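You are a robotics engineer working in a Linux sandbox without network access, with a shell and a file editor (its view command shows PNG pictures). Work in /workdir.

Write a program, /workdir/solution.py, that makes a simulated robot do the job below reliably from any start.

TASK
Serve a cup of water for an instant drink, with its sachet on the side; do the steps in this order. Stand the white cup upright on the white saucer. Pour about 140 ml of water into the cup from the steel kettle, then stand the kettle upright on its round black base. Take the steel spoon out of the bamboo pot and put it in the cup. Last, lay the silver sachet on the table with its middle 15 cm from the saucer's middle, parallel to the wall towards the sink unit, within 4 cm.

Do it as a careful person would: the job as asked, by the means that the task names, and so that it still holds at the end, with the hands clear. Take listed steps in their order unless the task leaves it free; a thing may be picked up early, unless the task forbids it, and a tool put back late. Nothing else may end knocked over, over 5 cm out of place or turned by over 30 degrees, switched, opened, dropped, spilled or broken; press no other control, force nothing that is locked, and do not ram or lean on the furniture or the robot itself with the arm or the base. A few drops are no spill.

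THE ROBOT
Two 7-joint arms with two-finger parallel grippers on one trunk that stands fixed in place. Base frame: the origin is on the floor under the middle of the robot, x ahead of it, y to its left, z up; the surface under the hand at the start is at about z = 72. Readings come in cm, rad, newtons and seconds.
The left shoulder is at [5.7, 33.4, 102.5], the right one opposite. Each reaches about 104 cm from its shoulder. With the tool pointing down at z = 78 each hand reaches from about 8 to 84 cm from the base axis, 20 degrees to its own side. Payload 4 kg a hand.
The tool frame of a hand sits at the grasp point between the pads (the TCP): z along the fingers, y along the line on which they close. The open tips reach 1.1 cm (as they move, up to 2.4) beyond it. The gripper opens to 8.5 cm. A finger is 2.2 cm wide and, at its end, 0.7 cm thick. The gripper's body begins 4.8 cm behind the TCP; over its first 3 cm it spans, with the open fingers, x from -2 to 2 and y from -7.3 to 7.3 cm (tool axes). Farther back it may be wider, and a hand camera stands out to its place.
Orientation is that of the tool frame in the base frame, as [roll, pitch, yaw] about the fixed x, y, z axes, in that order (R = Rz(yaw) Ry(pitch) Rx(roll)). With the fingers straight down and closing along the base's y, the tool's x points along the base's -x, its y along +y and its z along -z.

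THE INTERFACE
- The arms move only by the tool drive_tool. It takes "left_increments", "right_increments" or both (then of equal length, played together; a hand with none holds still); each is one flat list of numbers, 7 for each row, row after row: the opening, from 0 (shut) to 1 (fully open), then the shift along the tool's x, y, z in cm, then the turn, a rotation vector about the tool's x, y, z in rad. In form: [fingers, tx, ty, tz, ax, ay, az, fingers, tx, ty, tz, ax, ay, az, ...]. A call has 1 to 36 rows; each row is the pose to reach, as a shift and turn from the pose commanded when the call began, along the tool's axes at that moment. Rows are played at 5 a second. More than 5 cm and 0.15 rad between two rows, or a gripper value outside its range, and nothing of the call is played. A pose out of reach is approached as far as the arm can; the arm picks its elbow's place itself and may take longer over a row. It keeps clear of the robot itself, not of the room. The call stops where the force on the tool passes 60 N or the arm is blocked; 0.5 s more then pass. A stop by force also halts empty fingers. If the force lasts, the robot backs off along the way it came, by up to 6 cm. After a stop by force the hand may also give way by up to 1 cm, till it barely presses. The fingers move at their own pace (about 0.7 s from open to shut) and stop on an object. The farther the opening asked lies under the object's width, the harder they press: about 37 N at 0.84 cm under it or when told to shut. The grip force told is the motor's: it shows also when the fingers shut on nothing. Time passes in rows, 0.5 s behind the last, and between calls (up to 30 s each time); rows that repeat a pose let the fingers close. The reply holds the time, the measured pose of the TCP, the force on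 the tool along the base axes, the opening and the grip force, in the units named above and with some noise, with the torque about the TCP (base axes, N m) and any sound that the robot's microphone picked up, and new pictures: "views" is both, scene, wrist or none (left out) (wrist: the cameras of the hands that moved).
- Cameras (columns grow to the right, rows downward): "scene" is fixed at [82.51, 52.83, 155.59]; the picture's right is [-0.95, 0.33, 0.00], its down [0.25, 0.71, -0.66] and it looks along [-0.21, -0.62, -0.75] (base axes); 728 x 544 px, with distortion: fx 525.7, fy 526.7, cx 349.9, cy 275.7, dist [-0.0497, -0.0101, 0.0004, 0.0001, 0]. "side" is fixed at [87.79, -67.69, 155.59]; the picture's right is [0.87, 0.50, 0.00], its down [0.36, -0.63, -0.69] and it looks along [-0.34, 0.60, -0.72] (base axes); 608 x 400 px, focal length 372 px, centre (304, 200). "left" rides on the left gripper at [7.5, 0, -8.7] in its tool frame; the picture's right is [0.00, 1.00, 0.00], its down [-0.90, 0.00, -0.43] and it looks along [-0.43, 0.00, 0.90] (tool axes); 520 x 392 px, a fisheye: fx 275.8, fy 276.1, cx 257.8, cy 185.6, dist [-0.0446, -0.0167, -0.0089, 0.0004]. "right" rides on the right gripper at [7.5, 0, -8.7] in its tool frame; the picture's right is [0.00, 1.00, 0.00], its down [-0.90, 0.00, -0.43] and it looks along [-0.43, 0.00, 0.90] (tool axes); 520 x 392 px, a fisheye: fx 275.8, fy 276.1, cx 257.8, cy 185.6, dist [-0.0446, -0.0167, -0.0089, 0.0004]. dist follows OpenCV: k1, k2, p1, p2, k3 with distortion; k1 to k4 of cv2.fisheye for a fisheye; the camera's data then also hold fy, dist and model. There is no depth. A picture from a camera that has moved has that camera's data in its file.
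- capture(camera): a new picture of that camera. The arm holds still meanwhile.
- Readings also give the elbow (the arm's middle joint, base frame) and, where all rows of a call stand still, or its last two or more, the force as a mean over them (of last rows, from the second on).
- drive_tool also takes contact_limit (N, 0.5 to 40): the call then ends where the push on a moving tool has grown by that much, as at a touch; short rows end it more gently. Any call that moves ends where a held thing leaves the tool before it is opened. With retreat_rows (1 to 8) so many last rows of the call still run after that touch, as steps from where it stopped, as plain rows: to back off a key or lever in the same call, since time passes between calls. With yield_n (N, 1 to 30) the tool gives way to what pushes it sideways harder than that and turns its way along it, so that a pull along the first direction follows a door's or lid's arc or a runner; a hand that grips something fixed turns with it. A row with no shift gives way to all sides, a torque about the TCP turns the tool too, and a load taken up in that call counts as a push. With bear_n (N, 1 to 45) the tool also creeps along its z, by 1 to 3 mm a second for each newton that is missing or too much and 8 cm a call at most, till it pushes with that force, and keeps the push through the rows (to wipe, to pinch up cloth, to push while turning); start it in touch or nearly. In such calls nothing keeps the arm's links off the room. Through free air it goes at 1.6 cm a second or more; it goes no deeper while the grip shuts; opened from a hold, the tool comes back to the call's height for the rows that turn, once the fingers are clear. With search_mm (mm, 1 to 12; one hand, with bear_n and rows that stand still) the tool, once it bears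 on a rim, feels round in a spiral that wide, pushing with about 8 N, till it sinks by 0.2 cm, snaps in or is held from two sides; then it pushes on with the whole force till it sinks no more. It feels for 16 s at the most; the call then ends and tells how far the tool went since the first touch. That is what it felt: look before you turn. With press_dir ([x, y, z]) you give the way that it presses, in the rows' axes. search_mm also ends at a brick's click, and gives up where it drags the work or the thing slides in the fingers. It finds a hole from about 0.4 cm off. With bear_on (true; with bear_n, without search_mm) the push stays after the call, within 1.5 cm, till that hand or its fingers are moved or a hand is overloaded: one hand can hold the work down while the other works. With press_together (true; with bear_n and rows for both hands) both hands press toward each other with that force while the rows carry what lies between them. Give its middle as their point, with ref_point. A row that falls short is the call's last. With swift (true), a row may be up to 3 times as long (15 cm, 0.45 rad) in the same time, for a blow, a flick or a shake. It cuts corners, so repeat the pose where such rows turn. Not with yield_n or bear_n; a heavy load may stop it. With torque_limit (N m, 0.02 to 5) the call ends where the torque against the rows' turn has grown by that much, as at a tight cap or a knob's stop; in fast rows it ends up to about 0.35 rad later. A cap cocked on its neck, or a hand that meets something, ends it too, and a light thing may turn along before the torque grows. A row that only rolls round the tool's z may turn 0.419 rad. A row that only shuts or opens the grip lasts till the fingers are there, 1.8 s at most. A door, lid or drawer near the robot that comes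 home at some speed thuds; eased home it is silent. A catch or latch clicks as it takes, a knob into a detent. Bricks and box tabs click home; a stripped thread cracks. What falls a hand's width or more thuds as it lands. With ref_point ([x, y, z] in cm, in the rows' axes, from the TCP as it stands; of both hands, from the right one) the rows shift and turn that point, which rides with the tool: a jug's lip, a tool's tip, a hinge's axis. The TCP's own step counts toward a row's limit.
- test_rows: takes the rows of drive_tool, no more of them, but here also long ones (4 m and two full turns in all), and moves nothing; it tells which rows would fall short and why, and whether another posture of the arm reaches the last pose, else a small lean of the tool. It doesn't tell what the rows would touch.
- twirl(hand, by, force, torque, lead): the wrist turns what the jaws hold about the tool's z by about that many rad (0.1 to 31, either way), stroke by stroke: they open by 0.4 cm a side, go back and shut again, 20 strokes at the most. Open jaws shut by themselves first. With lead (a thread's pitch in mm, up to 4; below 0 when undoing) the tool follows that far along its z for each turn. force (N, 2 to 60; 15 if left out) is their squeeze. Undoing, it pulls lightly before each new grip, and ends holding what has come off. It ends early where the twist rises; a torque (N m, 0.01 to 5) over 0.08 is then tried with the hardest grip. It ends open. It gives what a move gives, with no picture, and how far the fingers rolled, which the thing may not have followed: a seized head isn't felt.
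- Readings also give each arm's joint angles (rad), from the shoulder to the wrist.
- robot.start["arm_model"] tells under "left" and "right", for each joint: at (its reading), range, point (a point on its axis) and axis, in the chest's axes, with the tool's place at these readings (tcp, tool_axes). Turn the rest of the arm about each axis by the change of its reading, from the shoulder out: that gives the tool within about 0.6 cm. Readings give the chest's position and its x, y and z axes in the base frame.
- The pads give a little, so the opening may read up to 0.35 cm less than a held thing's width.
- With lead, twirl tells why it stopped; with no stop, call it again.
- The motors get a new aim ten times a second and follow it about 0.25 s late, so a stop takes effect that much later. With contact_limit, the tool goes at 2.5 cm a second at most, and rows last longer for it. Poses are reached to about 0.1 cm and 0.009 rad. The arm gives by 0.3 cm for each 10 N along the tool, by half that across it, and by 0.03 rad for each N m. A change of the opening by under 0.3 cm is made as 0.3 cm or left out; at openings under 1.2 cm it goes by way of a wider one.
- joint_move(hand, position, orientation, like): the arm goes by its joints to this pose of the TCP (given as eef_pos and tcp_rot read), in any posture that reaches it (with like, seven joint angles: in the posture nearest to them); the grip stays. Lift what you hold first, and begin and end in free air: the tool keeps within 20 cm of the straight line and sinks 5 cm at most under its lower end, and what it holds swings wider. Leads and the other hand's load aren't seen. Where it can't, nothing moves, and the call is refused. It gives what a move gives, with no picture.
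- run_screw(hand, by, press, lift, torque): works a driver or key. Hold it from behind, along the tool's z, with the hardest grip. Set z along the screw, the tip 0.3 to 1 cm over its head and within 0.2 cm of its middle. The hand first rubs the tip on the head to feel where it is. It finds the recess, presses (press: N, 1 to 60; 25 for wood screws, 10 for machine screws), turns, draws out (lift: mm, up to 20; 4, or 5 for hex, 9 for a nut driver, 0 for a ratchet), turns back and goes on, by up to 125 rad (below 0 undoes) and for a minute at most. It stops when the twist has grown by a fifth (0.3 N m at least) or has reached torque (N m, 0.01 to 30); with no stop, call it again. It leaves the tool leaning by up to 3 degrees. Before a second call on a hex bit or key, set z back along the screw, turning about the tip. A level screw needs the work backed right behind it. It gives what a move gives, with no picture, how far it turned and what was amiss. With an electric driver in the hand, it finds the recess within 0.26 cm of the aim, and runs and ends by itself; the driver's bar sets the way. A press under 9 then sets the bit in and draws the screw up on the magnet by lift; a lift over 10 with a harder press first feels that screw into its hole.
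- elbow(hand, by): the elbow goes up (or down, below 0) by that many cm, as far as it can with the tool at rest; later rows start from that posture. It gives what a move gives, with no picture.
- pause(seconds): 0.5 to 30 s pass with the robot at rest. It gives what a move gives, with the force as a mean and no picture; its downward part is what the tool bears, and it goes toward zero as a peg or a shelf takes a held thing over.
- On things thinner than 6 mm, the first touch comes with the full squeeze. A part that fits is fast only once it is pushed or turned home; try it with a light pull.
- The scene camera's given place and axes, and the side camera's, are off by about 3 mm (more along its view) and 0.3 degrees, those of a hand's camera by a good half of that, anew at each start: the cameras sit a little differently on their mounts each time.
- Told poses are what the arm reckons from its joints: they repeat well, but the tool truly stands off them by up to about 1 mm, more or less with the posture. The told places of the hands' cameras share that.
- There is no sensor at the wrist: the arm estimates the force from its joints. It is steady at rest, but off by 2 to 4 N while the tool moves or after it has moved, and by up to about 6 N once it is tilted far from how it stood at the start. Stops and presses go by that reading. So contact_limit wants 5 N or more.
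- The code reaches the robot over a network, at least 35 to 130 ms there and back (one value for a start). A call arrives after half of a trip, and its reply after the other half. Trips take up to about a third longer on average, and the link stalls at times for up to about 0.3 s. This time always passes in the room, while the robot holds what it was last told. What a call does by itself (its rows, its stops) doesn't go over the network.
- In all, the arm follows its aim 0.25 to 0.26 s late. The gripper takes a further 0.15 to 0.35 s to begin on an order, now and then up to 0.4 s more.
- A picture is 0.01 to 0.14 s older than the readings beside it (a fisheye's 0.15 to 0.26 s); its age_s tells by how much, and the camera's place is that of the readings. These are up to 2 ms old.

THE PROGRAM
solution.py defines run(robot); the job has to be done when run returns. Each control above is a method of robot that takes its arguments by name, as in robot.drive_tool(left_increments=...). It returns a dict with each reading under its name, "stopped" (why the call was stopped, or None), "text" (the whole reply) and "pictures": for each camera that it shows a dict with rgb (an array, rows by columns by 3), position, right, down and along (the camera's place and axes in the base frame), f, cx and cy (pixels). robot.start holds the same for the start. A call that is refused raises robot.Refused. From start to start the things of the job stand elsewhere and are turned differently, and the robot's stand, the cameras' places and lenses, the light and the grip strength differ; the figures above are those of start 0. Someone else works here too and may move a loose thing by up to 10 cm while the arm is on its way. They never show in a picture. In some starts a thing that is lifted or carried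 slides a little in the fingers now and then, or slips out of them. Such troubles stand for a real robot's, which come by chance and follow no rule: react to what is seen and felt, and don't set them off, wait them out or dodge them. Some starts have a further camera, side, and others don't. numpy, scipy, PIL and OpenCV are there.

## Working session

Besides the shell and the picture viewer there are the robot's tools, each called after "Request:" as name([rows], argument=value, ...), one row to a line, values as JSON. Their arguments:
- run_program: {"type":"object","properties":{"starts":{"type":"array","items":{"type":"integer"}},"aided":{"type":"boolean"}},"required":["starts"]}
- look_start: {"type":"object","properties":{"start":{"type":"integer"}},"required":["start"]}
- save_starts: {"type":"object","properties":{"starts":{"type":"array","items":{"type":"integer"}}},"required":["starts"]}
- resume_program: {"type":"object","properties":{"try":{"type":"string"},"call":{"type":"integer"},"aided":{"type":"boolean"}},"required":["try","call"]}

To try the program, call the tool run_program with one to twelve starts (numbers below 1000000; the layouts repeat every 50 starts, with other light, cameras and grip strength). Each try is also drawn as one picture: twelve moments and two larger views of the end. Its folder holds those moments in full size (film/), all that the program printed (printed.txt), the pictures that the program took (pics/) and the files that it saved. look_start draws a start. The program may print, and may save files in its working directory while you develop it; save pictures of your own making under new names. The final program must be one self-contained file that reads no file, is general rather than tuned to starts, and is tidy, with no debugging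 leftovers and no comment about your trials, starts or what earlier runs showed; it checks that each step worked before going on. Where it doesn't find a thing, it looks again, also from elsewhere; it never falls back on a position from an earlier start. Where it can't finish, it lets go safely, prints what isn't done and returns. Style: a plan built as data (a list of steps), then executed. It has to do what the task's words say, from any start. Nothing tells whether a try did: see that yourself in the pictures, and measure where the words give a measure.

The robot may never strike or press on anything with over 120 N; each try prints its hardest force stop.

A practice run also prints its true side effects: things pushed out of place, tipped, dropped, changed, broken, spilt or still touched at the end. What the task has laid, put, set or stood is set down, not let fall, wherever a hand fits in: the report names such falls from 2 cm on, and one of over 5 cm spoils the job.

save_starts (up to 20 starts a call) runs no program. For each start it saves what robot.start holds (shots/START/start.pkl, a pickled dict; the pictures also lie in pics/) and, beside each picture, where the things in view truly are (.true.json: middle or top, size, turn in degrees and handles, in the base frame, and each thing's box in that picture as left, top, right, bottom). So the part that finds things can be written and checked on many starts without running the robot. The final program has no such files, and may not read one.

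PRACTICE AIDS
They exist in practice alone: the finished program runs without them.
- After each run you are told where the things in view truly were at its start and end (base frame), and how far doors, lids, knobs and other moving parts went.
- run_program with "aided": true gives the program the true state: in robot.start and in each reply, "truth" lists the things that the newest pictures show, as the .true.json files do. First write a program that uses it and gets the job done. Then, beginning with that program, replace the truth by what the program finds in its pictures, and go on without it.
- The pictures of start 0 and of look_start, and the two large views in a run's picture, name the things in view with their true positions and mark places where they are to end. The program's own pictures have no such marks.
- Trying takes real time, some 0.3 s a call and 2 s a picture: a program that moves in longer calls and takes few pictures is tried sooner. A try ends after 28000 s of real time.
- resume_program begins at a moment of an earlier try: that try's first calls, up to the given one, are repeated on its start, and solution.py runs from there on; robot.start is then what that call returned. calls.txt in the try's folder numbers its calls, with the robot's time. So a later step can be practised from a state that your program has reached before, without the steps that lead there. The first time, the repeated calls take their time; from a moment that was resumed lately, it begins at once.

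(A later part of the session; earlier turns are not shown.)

```bash
cd /workdir && wc -l src/*.py dev/*.py
```

```text
    85 src/a_geometry.py
   321 src/b_arms.py
   190 src/c_vision.py
   757 src/d_job.py
    34 dev/cam.py
    33 dev/e1.py
    42 dev/e10.py
    53 dev/e11.py
    16 dev/e12.py
    35 dev/e2.py
    17 dev/e20.py
    21 dev/e21.py
    29 dev/e3.py
    30 dev/e4.py
    47 dev/e5.py
    25 dev/e6.py
    37 dev/e7.py
     4 dev/e8.py
    27 dev/e9.py
     9 dev/ed.py
    29 dev/env.py
   161 dev/hook.py
    16 dev/kin.py
     7 dev/ktest.py
   103 dev/lib.py
    17 dev/lint.py
   100 dev/mock.py
    13 dev/mont.py
    20 dev/otest.py
     8 dev/p.py
    14 dev/sheet.py
    33 dev/sstat.py
    11 dev/summ.py
    14 dev/t1.py
    10 dev/t2.py
    18 dev/t3.py
    23 dev/tq.py
    12 dev/tq2.py
    10 dev/tqf.py
     5 dev/v.py
    24 dev/vtest.py
    13 dev/wdata.py
    19 dev/wtest.py
    26 dev/wtry.py
    10 dev/wview.py
    26 dev/x1.py
  2554 total
```

```bash
cd /workdir && cat src/d_job.py
```

```text
# ---------------------------------------------------------------- the room

# Upright cylinders round each thing: (offset along its x, radius, height). The mug's include the bottles behind it.
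SHAPES = {'cup': [(0, 4.9, 6.2), (6.2, 1.4, 5.8)], 'saucer': [(0, 7.5, 1.9)], 'base': [(0, 9.6, 2.0)],
          'kettle': [(0, 8.3, 3), (0, 7.8, 12), (0, 6.8, 22.3), (-7, 1.6, 20.3), (8.5, 1.8, 22.3), (11, 1.8, 22.3),
                     (13.5, 1.7, 19.5)],
          'pot': [(0, 4.3, 10.2)], 'mug': [(0, 4.7, 9.8), (13, 4.5, TALLEST)], 'sachet': [(0, 4.8, 1.3)],
          'leaning spoon': [(5, 2.4, 16)], 'spoon': [(6, 2.8, 1.5), (-6, 2.8, 1.5)],
          'stirring spoon': [(6, 1.5, 8.5), (8.5, 1.5, 10), (11, 1.5, 12)]}


def on_table(place, height=0.0):
    return np.array([place[0], place[1], TABLE + height])


def pose_of(thing):
    return thing.place, turn(thing.heading * UP)


class Room:
    """Where the things are believed to be. Until they are known, the floor lies above the tallest of them."""

    def __init__(self):
        self.things = {}
        self.edge, self.wall, self.floor = 20.0, 90.0, TABLE + TALLEST

    def posts(self, name):
        place, heading = self.things[name]
        return [(*(place + out * toward(heading))[:2], radius, place[2] + top) for out, radius, top in SHAPES[name]]

    def gap(self, centres, radii, but=()):
        """The least gap from each set of balls to the wall, its shelf and the things not named in but."""
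        to_wall = self.wall - centres[..., 0]
        to_shelf = np.maximum(to_wall - SHELF[0], SHELF[1] - centres[..., 2])
        gap = (np.minimum(to_wall, to_shelf) - radii).min(1)
        posts = [post for name in self.things if name not in but for post in self.posts(name)]
        return np.minimum(gap, gap_to(posts, centres, radii)) if posts else gap

    def passage(self, balls, poses, but):
        """What it costs to carry a thing made of these balls through the poses: more the nearer it passes others."""
        fine = [pose for a, b in zip(poses, poses[1:]) for pose in between(a, b, 10)]
        centres = np.array([place + balls[:, :3] @ rot.T for place, rot in fine])
        gap = min(self.gap(centres, balls[:, 3], but).min(), gap_to(STAND, centres, balls[:, 3]).min())
        return 2 * max(0, 3 - gap) ** 2 if gap > -1 else np.inf

    def places(self, step, inset=2):
        x, y = np.meshgrid(np.arange(self.edge + inset, self.wall - inset, step), np.arange(-55, 60, step))
        return np.c_[x.ravel(), y.ravel(), np.full(x.size, TABLE)]

    def free_places(self, radius, near, but=()):
        """Places in easy reach with about this much room round them, the roomy ones close to near first."""
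        places = self.places(5, radius - 2)
        gap = self.gap(places[:, None], np.array([radius]), but)
        cost = np.linalg.norm(places - near, axis=1) + 8 * np.maximum(0, -gap)
        return [places[i] for i in np.argsort(cost) if gap[i] > -4 and places[i, 0] < 73 and abs(places[i, 1]) < 50]

    def hide(self, picture, names):
        """Keep these things from being taken for another one. What lies on the base stays in view."""
        for name in names:
            for x, y, radius, top in self.posts(name):
                foot = top - 3 if 'spoon' in name else self.things[name].place[2]
                picture.hide(np.array([x, y, foot]), radius + 0.3, top - foot, DARK_CUES if name == 'base' else None)


# ---------------------------------------------------------------- holds and views

def pinch(point, lean, flip, opening, beyond):
    """The tool's pose in a thing's frame when it closes along y on the point, with the fingers' ends beyond it.

    It comes from above with the wrist leant toward x. The camera is on that side, or on the other with flip.
    """
    rot = frame(-UP * np.cos(lean) - toward(0) * np.sin(lean), toward(np.pi * flip))
    return backed((np.array(point, float), rot), fingertip(opening) - beyond)


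def above(pose, height=10.0):
    """A pose over this one and a little back along the fingers, so that an outstretched arm can reach it too."""
    return backed(raised(pose, 0.7 * height), 0.3 * height)


def effort(path):
    """What it costs to carry a thing through these poses: a short, low way with little turning is best."""
    return sum(0.04 * np.linalg.norm(b[0] - a[0]) + 0.7 * np.linalg.norm(turn_vector(a[1].T @ b[1]))
               for a, b in zip(path, path[1:]))


def viewing(eye, target, up):
    """The tool's pose when its camera sees the target from eye, clear of the fingers, with up at the picture's top."""
    return compose((eye, frame(target - eye, up) @ turn([0, -0.15, 0])), inverse(CAMERA))


def views_of(target, distance, slants):
    """Ways to a view of the target, labelled with the side that it is seen from; the cheapest from straight above."""
    return [Way(6 * slant, [viewing(target + distance * (UP * np.cos(slant) + toward(side) * np.sin(slant)),
                                    target, up * toward(side))], side)
            for slant in slants for side in np.arange(0, 360, 30) * DEG for up in (1, -1)]


def with_the_light(views):
    """Prefer the views into the cup that have the room's light, which comes from the robot's left, behind them."""
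    return [view._replace(cost=view.cost + 5 * (1 - np.cos(view.label - 105 * DEG))) for view in views]


# The kettle's frame has its origin in the middle of the foot, x toward the handle and z up.
SPOUT, TOE = np.array([-8.3, 0.0, 19.8]), np.array([-8.0, 0.0, 0.0])
KETTLE_MIDDLE, KETTLE_KILOS = np.array([1.5, 0.0, 9.0]), 1.45
SHORT, LIFTING_REACH = 5.0, 84.0
KETTLE_BALLS = np.array([[0, 0, 8.3, 7.9], [0, 0, 15, 7], [-7, 0, 19, 1.8], [10, 0, 19.5, 2.8], [13.5, 0, 14, 2]]
                        + [[*(6.0 * toward(a) + 2.2 * UP), 2.3] for a in np.arange(8) * 45 * DEG])
LANDING_TILT, CARRY_TILT, HANGING, STEEPEST = np.array([7, 15, 53, 86]) * DEG
POUR_HEADINGS = np.arange(130, 271, 10) * DEG
CROOK = np.array([12.15, 0.0, 16.05])
WEDGE, PINCH, HANDLE_WIDTH = 25 * DEG, 97 * DEG, 2.4
ROLLS, ROLL_OPENINGS = np.array([32, 35, 50, 65, 80, 100]) * DEG, [OPEN, 8.0, 6.2, 5.0, 4.2, 3.5]
PINCH_OPENINGS = [3.2, 2.8, 2.4, 2.0, 1.6, 1.2, 0.0]


def kettle_pose(place, heading, tilt=0.0, point=np.zeros(3)):
    """The kettle's pose with this point of it at place, tipped toward its spout by tilt."""
    rot = turn(heading * UP) @ turn([0, -tilt, 0])
    return place - rot @ point, rot


def handle_hold(roll=WEDGE, opening=OPEN):
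    """The tool's pose in the kettle's frame when it comes from the side, one finger's edge at the loop's CROOK.

    At the roll WEDGE the other finger of the wide-open hand is under the handle's lower bend: the weight wedges the
    handle between the two as in a spanner, so no squeeze is needed. At the roll PINCH the pads lie flat on the handle.
    """
    rot = turn([0, -roll, 0]) @ frame([0, -1, 0], toward(0))
    return CROOK + rot @ [-1.1, -opening / 2, 1.9 - fingertip(opening)], rot


def lift_path(kettle):
    """The hand's poses from above the table into the wedged hold, and on until the kettle is in the air."""
    standing, hold = pose_of(kettle), handle_hold()
    loose = np.array([13.4, hold[0][1], 11.6]), handle_hold(45 * DEG)[1]
    tipped = compose(kettle_pose(standing[0] + standing[1] @ TOE, kettle.heading, CARRY_TILT, TOE), hold)
    beside = compose(standing, backed(loose, 6.5))
    return [raised(backed(beside, 3), 14), beside, compose(standing, loose), compose(standing, hold),
            tipped, raised(tipped, 11)]


def landing(spot, glide=0.0):
    """The way to set the kettle down at the spot, toe first, gliding outward as it sinks, and to leave its handle."""
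    toe = compose(pose_of(spot), (TOE, np.eye(3)))[0]
    place, rot = compose(kettle_pose(toe, spot.heading, LANDING_TILT, TOE), handle_hold())
    return Way(0, [(place + [-glide, 0, 11], rot), (place, rot)] + lift_path(spot)[3::-1], spot)


def nudges(base, side):
    """Ways to slide the kettle's foot from this side to the base's middle, cradled by the two open fingertips."""
    ways = []
    for lean, flip in ((65 * DEG, 1), (75 * DEG, 1), (35 * DEG, 0), (45 * DEG, 0)):
        touches = [pinch([6.3 + 1.1 * np.cos(lean) + out, 0, 1.9], lean, flip, OPEN, 0) for out in (SHORT + 3, 0, 5)]
        start, home, away = (compose(pose_of(Thing(base, side)), touch) for touch in touches)
        ways.append(Way(0, [raised(backed(start, 4), 5), start, home, away, raised(backed(away, 4), 5)], side))
    return ways


def pouring(cup, heading, tilt):
    """The kettle's pose at this tilt, with its spout over the cup and its foot clear of the table."""
    early = np.clip((45 * DEG - tilt) / (30 * DEG), 0, 1)
    spout = on_table(cup + (2.5 + 4 * early) * toward(heading), max(10, SPOUT[2] * np.cos(tilt) + 2.5 + 6 * early))
    return kettle_pose(spout, heading, tilt, SPOUT)


def pour_path(cup, heading):
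    """The hand's poses from the kettle's arrival at the cup to its steepest tilt."""
    wedged, pinched = handle_hold(), handle_hold(PINCH, HANDLE_WIDTH)
    return ([compose(pouring(cup, heading, tilt), wedged) for tilt in (CARRY_TILT, 30 * DEG, HANGING)]
            + [compose(pouring(cup, heading, tilt), pinched) for tilt in (HANGING, STEEPEST)])


# The spoon's frame has its origin under its middle as it lies hollow side up, and x toward the bowl.
SPOON_BALLS = np.array([[x, 0, 0.7, 0.7] for x in (-8, -4, 0)] + [[6, 0, 0.7, 2]])
SPOON_IN_POT = np.array([1.1, 0, 8.27]), frame([0.848, 0, -0.53], UP)
SPOON_LYING = np.array([0, 0, -0.6]), turn([0, -6 * DEG, 0])  # with the handle's end down on the table
SPOON_IN_CUP = np.array([4.7, 0, 6.4]), frame([-0.574, 0, 0.819], -toward(0))
CUP_BALLS = np.array([[0, 0, 4, 4.8], [6, 0, 4.5, 1.5]])
SACHET_BALLS = np.array([[0, 0, 0.5, 0.5]] + [[x, y, 0.5, 0.5] for x in (-3, 3) for y in (-3.8, 3.8)])
SACHET_WIDTH, SACHET_CORE, DRAG_OPENING = 6.5, 5.4, 1.8  # its soft seams give way as far as the core
LEANS = [(lean * DEG, 0) for lean in (0, 11, 22, 33)] + [(lean * DEG, 1) for lean in (0, 11, 22, 36, 50, 62)]
SAUCER_WELL, BASE_TOP = 0.5, 1.6
CUP_SWING = 0.6  # how far the cup's foot swings toward fingers that pinch its sloping wall


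# ---------------------------------------------------------------- the job

WATER = 140  # ml
SACHET_ASIDE = np.array([0.0, -15.0, 0.0])  # along the wall, to the robot's right, where the sink unit is
LOOKOUTS = ([46.0, 22.0, 122.0], [40.0, 12.0, 124.0], [54.0, 30.0, 120.0])


class Job:
    """The actions that the job is made of, and the checks that they worked."""

    def __init__(self, robot):
        self.room, readings = Room(), dict(robot.start)
        self.things = self.room.things
        self.left, self.right = (Hand(robot, name, readings, self.room) for name in ('left', 'right'))
        self.left.other, self.right.other = self.right, self.left
        self.hold = None  # the right hand's pose in the kettle's frame, while it bears the kettle
        self.stood = self.beside_base = None  # where the kettle was last lifted, and where it last stood on the table
        self.doubted = {}

    def use(self, hand):
        """The hand, once the other one is out of its way."""
        hand.other.go_home()
        return hand

    def let_go(self):
        if self.hold:
            self.set_kettle_down(landing(self.stood))
        self.left.let_go()
        self.right.let_go()

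    def withdraw(self):
        self.left.go_home()
        self.right.go_home()

    # finding things

    def overview(self, eye):
        """Pictures of the near and the far part of the table from each hand; eye is where the left camera goes."""
        pictures = []
        for hand, side in ((self.left, 1), (self.right, -1)):
            place = np.multiply(eye, [1, side, 1])
            self.use(hand).asked = OPEN
            for slant in (0.1, 0.6):
                hand.begin([Way(0, [viewing(place, place - UP + np.tan(slant) * toward(0), -toward(0))])])
                pictures.append(hand.look())
        return pictures

    def seek(self, pictures, name):
        for picture in pictures:
            self.room.hide(picture, [other for other in self.things if other != name])
        thing, score = search(pictures, name, self.room.places(1.3))
        if score > 0.45:
            self.things[name] = thing

    def sight(self, picture, name, reach=12, least=0.55):
        """Find the thing near where it is believed to be. Returns how far off that was, or infinity."""
        place = self.things[name].place
        if name != 'saucer':  # which nothing else resembles
            self.room.hide(picture, [other for other, thing in self.things.items() if apart(thing.place, place) > 6])
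        thing, score = search([picture], name, around(place, reach, min(1, reach / 2)))
        off = apart(thing.place, place)
        if score < least - 0.1 * (off < 1.5):  # less proof will do just where the thing is expected
            return np.inf
        self.things[name] = thing
        return off

    def close_up(self, hand, name, reach=12):
        """Look at the thing from close above, and if need be from aside. True once it is seen where it should be."""
        height = min(21, max(top for *_, top in SHAPES[name]))
        for slants in ((0, 0.25, 0.5, 0.75), (0.35, 0.6, 0.85)):
            self.use(hand).asked = OPEN
            hand.begin(views_of(self.things[name].place + height * UP, 24, slants))
            if self.sight(hand.look(), name, reach) < 3:
                return True
        return False

    def measure(self, hand, name):
        """The thing as it stands now. If it isn't where it was, look over the table again, from other places."""
        for eye in (None, *LOOKOUTS[1:]):
            if eye:
                self.seek(self.overview(eye), name)
            if name in self.things and self.close_up(hand, name):
                return self.things[name]
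        raise Trouble(f'the {name} is not to be found')

    def doubt(self, name, sign):
        """Begin anew, unless this sign cast doubt on this very place before and the thing was found there again."""
        place = self.things[name].place
        if all(apart(place, doubted) > 0.8 for doubted in self.doubted.setdefault(sign, [])):
            self.doubted[sign].append(place)
            raise Trouble(f'the {name} seems to have moved')

    def confirm(self, hand, name, look=None, least=0.5):
        """A last look before the grip."""
        (place, heading), look = self.things[name], look or name
        shifts, angles = spread(np.linspace(-0.6, 0.6, 5), [heading])
        if hand.look().match(LOOKS[look], place + shifts, angles, 0.6).max() < least:
            self.doubt(name, look)

    def survey(self):
        pictures = self.overview(LOOKOUTS[0])
        self.room.edge, self.room.wall = table_span(pictures)
        for name in ('mug', 'saucer', 'cup', 'kettle', 'base', 'pot', 'sachet'):
            self.seek(pictures, name)
        self.measure(self.right, 'kettle')
< truncated lines 293-467 >
        """Tip the kettle little by little until the camera sees enough water in the cup."""
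        aimed_at, picture = self.things['cup'].place, self.left.look()
        if not self.find_rim(picture) or apart(self.things['cup'].place, aimed_at) > 1.5:
            raise Trouble('the cup is not under the spout')
        cup = self.things['cup'].place
        tilt, water = HANGING, water_in(picture, cup)
        while water < WATER - 15 and tilt < STEEPEST:
            tilt += DEG * (0.35 if water else 0.8)
            tilt_to(tilt)
            water = max(water, water_in(self.left.look(), cup))

    def pour(self):
        hand, cup = self.right, self.things['cup'].place
        self.lift_kettle([Way(0, pour_path(cup, heading)) for heading in POUR_HEADINGS[1::2]])
        tilts, lifted = [CARRY_TILT, 30 * DEG, 45 * DEG, HANGING], compose(hand.aim, inverse(self.hold))
        ways = [Way(0.5 * abs(heading - 200 * DEG) + self.room.passage(
                    KETTLE_BALLS, [lifted] + [pouring(cup, heading, tilt) for tilt in tilts + [STEEPEST]],
                    ['cup', 'saucer', 'sachet']), pour_path(cup, heading), heading) for heading in POUR_HEADINGS]
        heading = hand.choose(ways, near=['cup', 'saucer']).label

        def tilt_to(*angles, pace=0.04):
            self.carry([pouring(cup, heading, angle) for angle in angles], 2, pace)

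        tilt_to(*tilts[:2], pace=0.06)
        self.watch_cup(heading)
        tilt_to(*tilts[2:])
        self.change_hold(pouring(cup, heading, HANGING), True)
        try:
            self.fill(tilt_to)
        finally:
            tilt_to(HANGING)
            self.change_hold(pouring(cup, heading, HANGING), False)
            tilt_to(*tilts[2::-1], pace=0.05)
            self.left.go_home()
        self.set_kettle_down(landing(self.stood))

    def cup_is_filled(self):
        return any(water_in(picture, self.things['cup'].place) > WATER - 25 for picture in self.looks_into_cup())

    def move_kettle(self, landings):
        to_kettle = inverse(handle_hold())
        burden = -5, np.r_[to_kettle[0] + to_kettle[1] @ KETTLE_MIDDLE, KETTLE_KILOS]  # as its toe comes down

        def with_passage(*before):
            return [way._replace(cost=way.cost + self.room.passage(
                KETTLE_BALLS, [compose(pose, to_kettle) for pose in (*before, *way.poses[:2])],
                ['kettle', 'base', 'saucer', 'sachet'])) for way in landings]

        self.lift_kettle(with_passage(), burden)
        self.set_kettle_down(self.right.choose(with_passage(self.right.aim), burden=burden, near=['base', 'sachet']))

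    def kettle_to_base(self):
        """Set the kettle on the base a little short of its middle: at full stretch the arm couldn't hold it up."""
        hand = self.use(self.right)
        if apart(self.things['kettle'].place, self.things['base'].place) < 12:  # it sits askew, and hides the base
            if apart(self.things['kettle'].place, hand.chain.points[1]) > LIFTING_REACH:
                return
            self.move_kettle([landing(self.beside_base)])
        self.beside_base = self.things['kettle']
        base = on_table(self.measure(hand, 'base').place, BASE_TOP)
        ways = [way for side in np.arange(150, 211, 12) * DEG for way in nudges(base, side)]
        sides = {way.label: cost for cost, way, _ in hand.rank(ways, near=['base'], taken='kettle')[::-1]}
        self.move_kettle([landing(Thing(base + SHORT * toward(side), side - by), 6)._replace(cost=cost)
                          for side, cost in sides.items() for by in np.arange(55, 96, 10) * DEG])

    def nudge_kettle(self):
        """Slide the kettle on until it drops over the boss in the base's middle."""
        hand, (place, heading), base = self.right, self.things['kettle'], on_table(self.things['base'].place, BASE_TOP)
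        ways = [way._replace(cost=20 * abs(by)) for by in np.arange(-60, 61, 15) * DEG
                for way in nudges(base, heading_of(place - base) + by) if abs(wrap(way.label - heading)) > 50 * DEG]
        _, start, home, away, clear = hand.begin(ways, near=['base'], taken='kettle').poses
        hand.follow([start], 1.5)
        hand.feel(home, 0.3, 20)
        self.things['kettle'] = Thing(base, heading)
        hand.follow([away, clear], 1.5)

    def kettle_is_on_base(self):
        return apart(self.measure(self.right, 'kettle').place, self.things['base'].place) < 1.3

    # the spoon

    def spoon_is_in_pot(self):
        self.things['leaning spoon'] = self.measure(self.left, 'pot')
        if not self.close_up(self.left, 'leaning spoon', reach=1.5):
            del self.things['leaning spoon']
        return 'leaning spoon' in self.things

    def spoon_from_pot(self):
        """The spoon stands bowl up. Take it by the bowl and lay it flat, so that it can be taken by the handle."""
        if not self.spoon_is_in_pot():
            return
        hand, ways = self.left, []
        standing = compose(pose_of(self.things['leaning spoon']), SPOON_IN_POT)
        drawn = standing[0] + 11.5 * UP + 2.5 * toward(self.things['leaning spoon'].heading), standing[1]
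        places = self.room.free_places(13, self.things['pot'].place + [-14, 18, 0])[:4]
        for (order, place), heading, lift in product(enumerate(places), np.arange(0, 360, 45) * DEG, (8, 16)):
            lying = Thing(place, heading)
            flat = compose(pose_of(lying), SPOON_LYING)
            path = [standing, drawn, raised(flat, lift), flat]
            cost = 0.2 * order + effort(path) + self.room.passage(SPOON_BALLS, path[1:], ['leaning spoon'])
            for lean, flip in ((30 * DEG, 0), (42 * DEG, 0), (45 * DEG, 1), (60 * DEG, 1)):
                poses = [compose(pose, pinch([6, 0, 1.1], lean, flip, 3.6, 0.9)) for pose in path]
                ways.append(Way(cost + lean, [backed(poses[0], 7)] + poses, lying))
        way = hand.begin(ways, near=['pot'], taken='leaning spoon', opening=6.5)
        _, take, out, over, put = way.poses
        hand.follow([backed(take, 3)], opening=6.5)
        hand.enclose(take)
        hand.squeeze(0, 2.8, 4.2)
        del self.things['leaning spoon']
        hand.follow([out], 2.5)
        hand.follow([over, raised(put, 2.5)], 3.5, 0.14)
        hand.feel(put, 0.3)
        hand.release(5.5)
        self.things['spoon'] = way.label
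        hand.follow([raised(hand.aim, 10)])

    def spoon_to_cup(self):
        hand, ways = self.left, []
        self.things.pop('stirring spoon', None)
        self.cup_is_on_saucer()
        cup, lying = self.things['cup'], pose_of(self.measure(hand, 'spoon'))
        for heading, lift in product(cup.heading + np.arange(45, 316, 30) * DEG, (7, 15)):
            resting = compose(pose_of(Thing(cup.place, heading)), SPOON_IN_CUP)
            path = [lying, raised(lying, lift), raised(resting, 9), resting]
            end = cup.place + 11 * toward(heading)
            cost = effort(path) + self.room.passage(SPOON_BALLS, path[1:3], ['spoon'])
            cost += 0.3 * max(0, self.room.edge + 12 - end[0])
            cost += sum(0.3 * max(0, 20 - apart(end, at)) for at in (self.sachet_place, self.things['sachet'].place))
            for flip in (0, 1):
                poses = [compose(pose, pinch([-2.6, 0, 0], 0, flip, 1, 0)) for pose in path]
                ways.append(Way(cost, [raised(poses[0], 12)] + poses + [above(poses[-1])], heading))
        way = hand.begin(ways, near=['cup', 'saucer'], taken='spoon', opening=3)
        _, take, high, over, put, clear = way.poses
        hand.follow([raised(take, 7)])
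        self.confirm(hand, 'spoon')
        hand.follow([raised(take, 2)], opening=2.6)
        hand.follow([raised(take, 0.8)], 0.6)
        if hand.feel(raised(take, -0.05), 0.15, 15):
            raise Trouble('a finger came down on the spoon')
        hand.squeeze(0, 0.8, 1.6)
        del self.things['spoon']
        hand.follow([high, over, raised(put, 4)], 3.5, 0.14)
        hand.feel(put, 0.4)
        hand.release(2.5)
        self.things['stirring spoon'] = Thing(cup.place, way.label)
        hand.follow([backed(hand.aim, 2), clear], 2)

    def spoon_is_in_cup(self):
        self.things.setdefault('stirring spoon', self.things['cup'])
        if not self.close_up(self.left, 'stirring spoon', reach=1):
            del self.things['stirring spoon']
        return 'stirring spoon' in self.things

    # the sachet

    @property
    def sachet_place(self):
        return on_table(self.things['saucer'].place + SACHET_ASIDE)

    @property
    def sachet_hands(self):
        return [self.right, self.left][::1 if self.things['sachet'].place[1] < 5 else -1]

    def measure_sachet(self):
        return self.measure(self.sachet_hands[0], 'sachet')

    def ways_to_lay(self, sachet, places):
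        """Ways to take the sachet by its long sides and lay it at one of the places."""
        ways = []
        for (order, place), by in product(enumerate(places), np.array([0, -45, 45, -90, 90]) * DEG):
            lying = Thing(place, sachet.heading + by)
            paths = [[pose_of(sachet), raised(pose_of(sachet), lift), raised(pose_of(lying), lift), pose_of(lying)]
                     for lift in (5, 18)]
            costs = [self.room.passage(SACHET_BALLS, path[1:], ['sachet', 'base', 'saucer']) for path in paths]
            cost, path = (costs[0], paths[0]) if costs[0] < costs[1] + 1 else (costs[1] + 1, paths[1])
            for side, (lean, flip) in product((-np.pi / 2, np.pi / 2), LEANS):
                hold = pinch([0, 0, 0.15 + 1.1 * np.sin(lean)], lean, flip, SACHET_WIDTH, 0)
                poses = [compose(pose, compose(pose_of(Thing(np.zeros(3), side)), hold)) for pose in path]
                ways.append(Way(cost + 0.3 * order + 2 * lean,
                                [above(poses[0])] + poses + [above(poses[-1])], lying))
        return ways

    def ways_to_drag(self, sachet, goal):
        """Ways to draw the sachet toward the goal, with the fingertips on top of it."""
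        ways = []
        for heading, length in product(np.arange(90, 271, 20) * DEG, (10, 20)):
            drawn = Thing(sachet.place + length * toward(heading), sachet.heading)
            path = between(pose_of(sachet), pose_of(drawn), 3)
            cost = 0.4 * apart(drawn.place, goal) + 0.3 * self.room.passage(SACHET_BALLS, path, ['sachet', 'base'])
            for side, (lean, flip) in product(np.arange(120, 241, 20) * DEG, LEANS[-4:]):
                touch = pinch([0.8 - 1.1 * np.cos(lean), 0, 1 + 1.1 * np.sin(lean)], lean, flip, DRAG_OPENING, 0)
                first, last = (compose(pose_of(Thing(thing.place, side)), touch) for thing in (sachet, drawn))
                ways.append(Way(cost + lean, [above(first), first, last, above(last)], drawn))
        return ways

    def lay_sachet(self, hand, poses):
        _, take, high, over, put, clear = poses
        hand.follow([raised(take, 2)])
        hand.enclose(take)
        hand.squeeze(SACHET_CORE - 0.2, 4.5, 7.5)
        hand.follow([high, over, raised(put, 1.5)], 2.5)
        hand.feel(put, 0.3)
        hand.release(OPEN)
        hand.follow([clear])

    def drag_sachet(self, hand, poses):
        _, first, last, clear = poses
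        hand.follow([raised(first, 1.6)], 1, opening=DRAG_OPENING)
        hand.feel(raised(first, -0.3), 0.15, 5)
        hand.drive(hand.rows([(hand.aim[0] + last[0] - first[0], last[1])], 0.6, 0.1)[:36],
                   bear_n=6, press_dir=(-UP @ last[1]).tolist())
        hand.aim = hand.pose
        hand.follow([raised(hand.aim, 3), clear])

    def move_sachet(self, places):
        """Lay the sachet at one of the places. If neither hand can take it where it lies, drag it nearer instead."""
        sachet = self.things['sachet']
        for ways, move, room in (
                (self.ways_to_lay(sachet, places), self.lay_sachet, dict(taken='sachet')),
                (self.ways_to_drag(sachet, places[0]), self.drag_sachet,
                 dict(taken='sachet', near=['base'], opening=DRAG_OPENING))):
            for hand in self.sachet_hands:
                if self.use(hand).rank(ways, **room):
                    way = hand.begin(ways, **room)
                    hand.follow([above(way.poses[1], 6)], opening=OPEN)
                    self.confirm(hand, 'sachet')
                    move(hand, way.poses)
                    self.things['sachet'] = way.label
                    return
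        raise Trouble('the sachet is out of reach')

    def clear_base(self):
        """A sachet on or by the base could not be reached once the kettle stands there: move it aside first."""
        if not self.base_is_clear():
            places = self.room.free_places(12, self.things['sachet'].place + [-20, 12, 0], ['sachet'])
            taken = [(self.things['base'].place, 30), (self.sachet_place, 12), (self.things['kettle'].place, 24)]
            self.move_sachet([place for place in places if all(apart(place, at) > room for at, room in taken)][:6:2])

    def base_is_clear(self):
        return apart(self.measure_sachet().place, self.things['base'].place) > 25

    def sachet_to_place(self):
        self.measure_sachet()
        self.move_sachet([self.sachet_place])

    def sachet_is_in_place(self):
        return apart(self.measure_sachet().place, self.sachet_place) < 2


# ---------------------------------------------------------------- the plan

Step = namedtuple('Step', 'aim actions check tries')

PLAN = [
    Step('find the things', [Job.survey], Job.all_is_found, 2),
    Step('make room at the kettle\'s base', [Job.clear_base], Job.base_is_clear, 6),
    Step('stand the cup on the saucer', [Job.cup_to_saucer], Job.cup_is_on_saucer, 4),
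    Step('pour the water into the cup', [Job.turn_kettle, Job.pour], Job.cup_is_filled, 4),
    Step('stand the kettle on its base', [Job.kettle_to_base, Job.nudge_kettle], Job.kettle_is_on_base, 4),
    Step('put the spoon in the cup', [Job.spoon_from_pot, Job.spoon_to_cup], Job.spoon_is_in_cup, 6),
    Step('lay the sachet beside the saucer', [Job.sachet_to_place], Job.sachet_is_in_place, 6),
]


def carry_out(job, step):
    """Try the step until its check passes. After trouble the hands let go, and the next try starts from a new look."""
    for _ in range(step.tries):
        try:
            for action in step.actions:
                action(job)
        except Trouble as trouble:
            print(f'Trouble while trying to {step.aim}: {trouble}.')
            job.let_go()
        try:
            if step.check(job):
                return True
        except Trouble as trouble:
            print(f'Could not check the step "{step.aim}": {trouble}.')
    return False


def run(robot):
    job, left = Job(robot), list(PLAN)
    try:
        while left and carry_out(job, left[0]):
            left.pop(0)
        job.withdraw()
    except Trouble as trouble:
        print(f'Stopped: {trouble}.')
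    print('Not done: ' + '; '.join(step.aim for step in left) + '.' if left else 'The cup is served.')
```

```bash
cd /workdir && sed -n 290,470p src/d_job.py
```

```text
        for name in ('mug', 'saucer', 'cup', 'kettle', 'base', 'pot', 'sachet'):
            self.seek(pictures, name)
        self.measure(self.right, 'kettle')
        self.room.floor = TABLE
        for name in ('saucer', 'cup', 'base', 'sachet'):
            if name not in self.things:
                self.measure(self.right if name == 'base' else self.left, name)
        self.room.wall = max(self.room.wall, self.things['base'].place[0] + 9.5)
        self.spoon_is_in_pot()

    def all_is_found(self):
        return {'saucer', 'cup', 'kettle', 'base', 'pot', 'leaning spoon', 'sachet'} <= set(self.things)

    # the cup

    def find_rim(self, picture):
        """Place the cup by its rim, which shows against the saucer too; False if that isn't in the picture."""
        place, heading = self.things['cup']
        rim, score = search([picture], 'rim', around(place, 4, 0.25))
        if score < 0.27:
            return False
        self.things['cup'] = Thing(rim.place, heading)
        return True

    def looks_into_cup(self):
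        """Pictures that show the cup's rim, from one slant after the other."""
        for slant in (0.72, 0.5, 0.85):
            self.use(self.left).asked = OPEN
            self.left.begin(with_the_light(views_of(self.things['cup'].place + 4 * UP, 24, [slant])))
            picture = self.left.look()
            if self.find_rim(picture):
                yield picture

    def cup_is_at_saucer(self):
        """Look at the saucer, and at the cup if that was put there."""
        saucer = self.measure(self.left, 'saucer')
        return (apart(self.things['cup'].place, saucer.place) < 12
                and (self.find_rim(self.left.look()) or any(self.looks_into_cup())))

    def cup_to_saucer(self):
        hand = self.left
        if not self.cup_is_at_saucer():
            self.things['cup'] = Thing(on_table(self.things['cup'].place), self.things['cup'].heading)
            self.measure(hand, 'cup')
        cup, saucer, ways, low = self.things['cup'], self.things['saucer'], [], ['cup', 'saucer', 'sachet']
        for lift in (3, 18):
            there = pose_of(Thing(on_table(saucer.place, SAUCER_WELL), cup.heading))
            path = [pose_of(cup), raised(pose_of(cup), lift), raised(there, lift), raised(there, 6), there]
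            cost = 0.1 * lift + self.room.passage(CUP_BALLS, path[1:], low)
            for side, flip in product(np.arange(70, 291, 27.5) * DEG, (0, 1)):
                hold = compose(pose_of(Thing(np.zeros(3), side + np.pi / 2)), pinch([0, -4.45, 6], 0, flip, 0.7, 2.1))
                poses = [compose(pose, hold) for pose in [raised(path[0], 12)] + path]
                ways.append(Way(cost, poses, toward(cup.heading + side)))
        way = hand.begin(ways, near=low, opening=3.5)
        _, take, high, over, lookout, put = way.poses
        hand.follow([raised(take, 4)], 2, opening=3.5)
        hand.enclose(take)
        self.confirm(hand, 'cup', 'inside of the cup', least=0.3)
        hand.squeeze(0, 0.3, 1.4)
        hand.follow([high, over, lookout], 2.5)
        picture = hand.look()
        picture.hide(on_table(saucer.place, SAUCER_WELL + 6), 5.2, 6.2)  # the cup in the hand
        if not 1.5 < self.sight(picture, 'saucer', least=0.42) < np.inf:
            self.things['saucer'] = saucer
        put = put[0] + self.things['saucer'].place - saucer.place - CUP_SWING * way.label, put[1]
        hand.follow([raised(put, 3), raised(put, 1.8)], 2)
        hand.feel(raised(put, -1), 0.3)
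        if hand.aim[0][2] > put[0][2] + 0.85:
            self.doubt('saucer', 'early touch')
        hand.release(3)
        self.things['cup'] = Thing(on_table(self.things['saucer'].place, SAUCER_WELL), cup.heading)
        hand.follow([raised(hand.aim, 3), raised(hand.aim, 12)], 2)

    def cup_is_on_saucer(self):
        return self.cup_is_at_saucer() and apart(self.things['cup'].place, self.things['saucer'].place) < 1.3

    # the kettle

    def turn_kettle(self):
        """Turn the kettle where it stands, by the top of its handle, until the right hand can take it from the side."""
        hand = self.use(self.right)
        place, now = self.measure(hand, 'kettle')
        pivot, cup = place - 1.5 * toward(now), self.things['cup'].place

        def turned(by):
            return Thing(pivot + 1.5 * toward(now + by), now + by)

        goals = list(np.arange(120, 241, 10) * DEG) + [now] * int(abs(wrap(now - np.pi)) < 65 * DEG)
        ways = [Way(1.2 * abs(wrap(goal - 185 * DEG)) + 1.5 * (goal != now) + 0.3 * abs(wrap(goal - now)),
                    lift_path(turned(wrap(goal - now))) + pour_path(cup, heading), wrap(goal - now))
                for goal in goals for heading in POUR_HEADINGS[1::2]]
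        ranked = hand.rank(ways, taken='kettle')
        if not ranked:
            raise Trouble('the kettle is out of reach')
        if not ranked[0][1].label:
            return
        ways = []
        for order, by in enumerate(list(dict.fromkeys(way.label for _, way, _ in ranked if way.label))[:3]):
            for lean in np.array([-20, -10, 0, 12]) * DEG:
                for flip in (0, 1):
                    hold = pinch([10.3, 0, 19.7], lean, flip, 3.3, 2.2)
                    arc = [compose(pose_of(turned(part)), hold) for part in np.linspace(0, by, 13)]
                    ways.append(Way(order + abs(lean), [backed(arc[0], 11)] + arc + [backed(arc[-1], 11)], by))
        way = hand.begin(ways, taken='kettle')
        hand.follow([backed(way.poses[1], 6)])
        self.confirm(hand, 'kettle', 'switch')
        hand.follow([backed(way.poses[1], 4)], opening=6.5)
        hand.enclose(way.poses[1])
        hand.squeeze(0, 2.4, 4)
        hand.follow(way.poses[2:-1], 2, 0.08)
        hand.release(6.5)
        hand.follow(way.poses[-1:])
        self.things['kettle'] = turned(way.label)

    def bear(self, rows):
        """Play rows with the kettle in the hand. It rests loosely there, which the robot may take for a loss."""
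        while rows:
            stopped = self.right.drive(rows[:36])
            if stopped and 'left the tool' not in stopped:
                raise Trouble(f'right hand: {stopped}')
            row = int(stopped.split('row ')[1].split()[0]) if stopped else 36
            rows = rows[min(row, max(1, len(rows) - 1)) if stopped else 36:]

    def carry(self, poses, shift, angle):
        """Move the kettle through its poses in the present hold."""
        self.bear(self.right.rows([compose(pose, self.hold) for pose in poses], shift, angle))

    def change_hold(self, kettle, to_pinch):
        """Roll the hand about the finger that the balanced kettle hangs on, from the wedge to the pinch or back."""
        rolls = np.linspace(WEDGE, PINCH, 22)
        openings = np.interp(rolls, ROLLS, ROLL_OPENINGS)
        holds = [(handle_hold(roll, opening), opening) for roll, opening in zip(rolls, openings)]
        holds += [(handle_hold(PINCH, max(opening, HANDLE_WIDTH)), opening) for opening in PINCH_OPENINGS]
        holds = holds if to_pinch else holds[::-1]
        self.bear([(compose(kettle, hold), opening) for hold, opening in holds])
        self.hold = holds[-1][0]

    def lift_kettle(self, onward, burden=None):
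        """Wedge the handle and lift the kettle, in a posture from which the arm can follow one of the ways onward."""
        hand = self.right
        self.stood = self.measure(hand, 'kettle')
        ways = [Way(way.cost, lift_path(self.stood) + way.poses) for way in onward]
        way = hand.begin(ways, burden=burden, near=['base'], taken='kettle')
        beside, inside, seated, tipped, lifted = way.poses[1:6]
        hand.enclose(beside)
        hand.enclose(inside)
        self.confirm(hand, 'kettle', 'handle')
        unloaded, self.hold = hand.read('force')[2], handle_hold()
        self.bear(hand.rows([seated], 1, 0.04))
        self.bear(hand.rows([tipped], 0.7, 0.03))
        self.bear(hand.rows([lifted], 1.5, 0.03))
        del self.things['kettle']
        if unloaded - hand.read('force')[2] < 5:
            raise Trouble('the kettle did not come up with the hand')

    def set_kettle_down(self, way):
        hand = self.right
        over, tipped, seated, inside, beside, clear = way.poses
        self.bear(hand.rows([over], 2.5, 0.06))
        self.bear(hand.rows([tipped], 1.2, 0.03))
        self.bear(hand.rows([seated], 0.7, 0.03))
        self.things['kettle'], self.hold = way.label, None
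        self.bear(hand.rows([inside, beside], 1, 0.04))
        hand.follow([clear])

    def watch_cup(self, heading):
        """Bring the left camera to where it sees into the cup, beside the kettle."""
        cup, to_kettle = self.things['cup'].place, inverse(self.hold)
        self.right.load = np.c_[KETTLE_BALLS[:, :3] @ to_kettle[1].T + to_kettle[0], KETTLE_BALLS[:, 3]]
        views = [Way(abs(abs(side - heading) - 110 * DEG),
                     [viewing(cup + 16 * toward(side) + 22 * UP, cup + 4 * UP, UP)], side)
                 for side in heading + np.r_[-170:-69:20, 70:171:20] * DEG]
        try:
            self.left.begin(with_the_light(views))
        finally:
            self.right.load = np.zeros((0, 4))

    def fill(self, tilt_to):
        """Tip the kettle little by little until the camera sees enough water in the cup."""
        aimed_at, picture = self.things['cup'].place, self.left.look()
        if not self.find_rim(picture) or apart(self.things['cup'].place, aimed_at) > 1.5:
```

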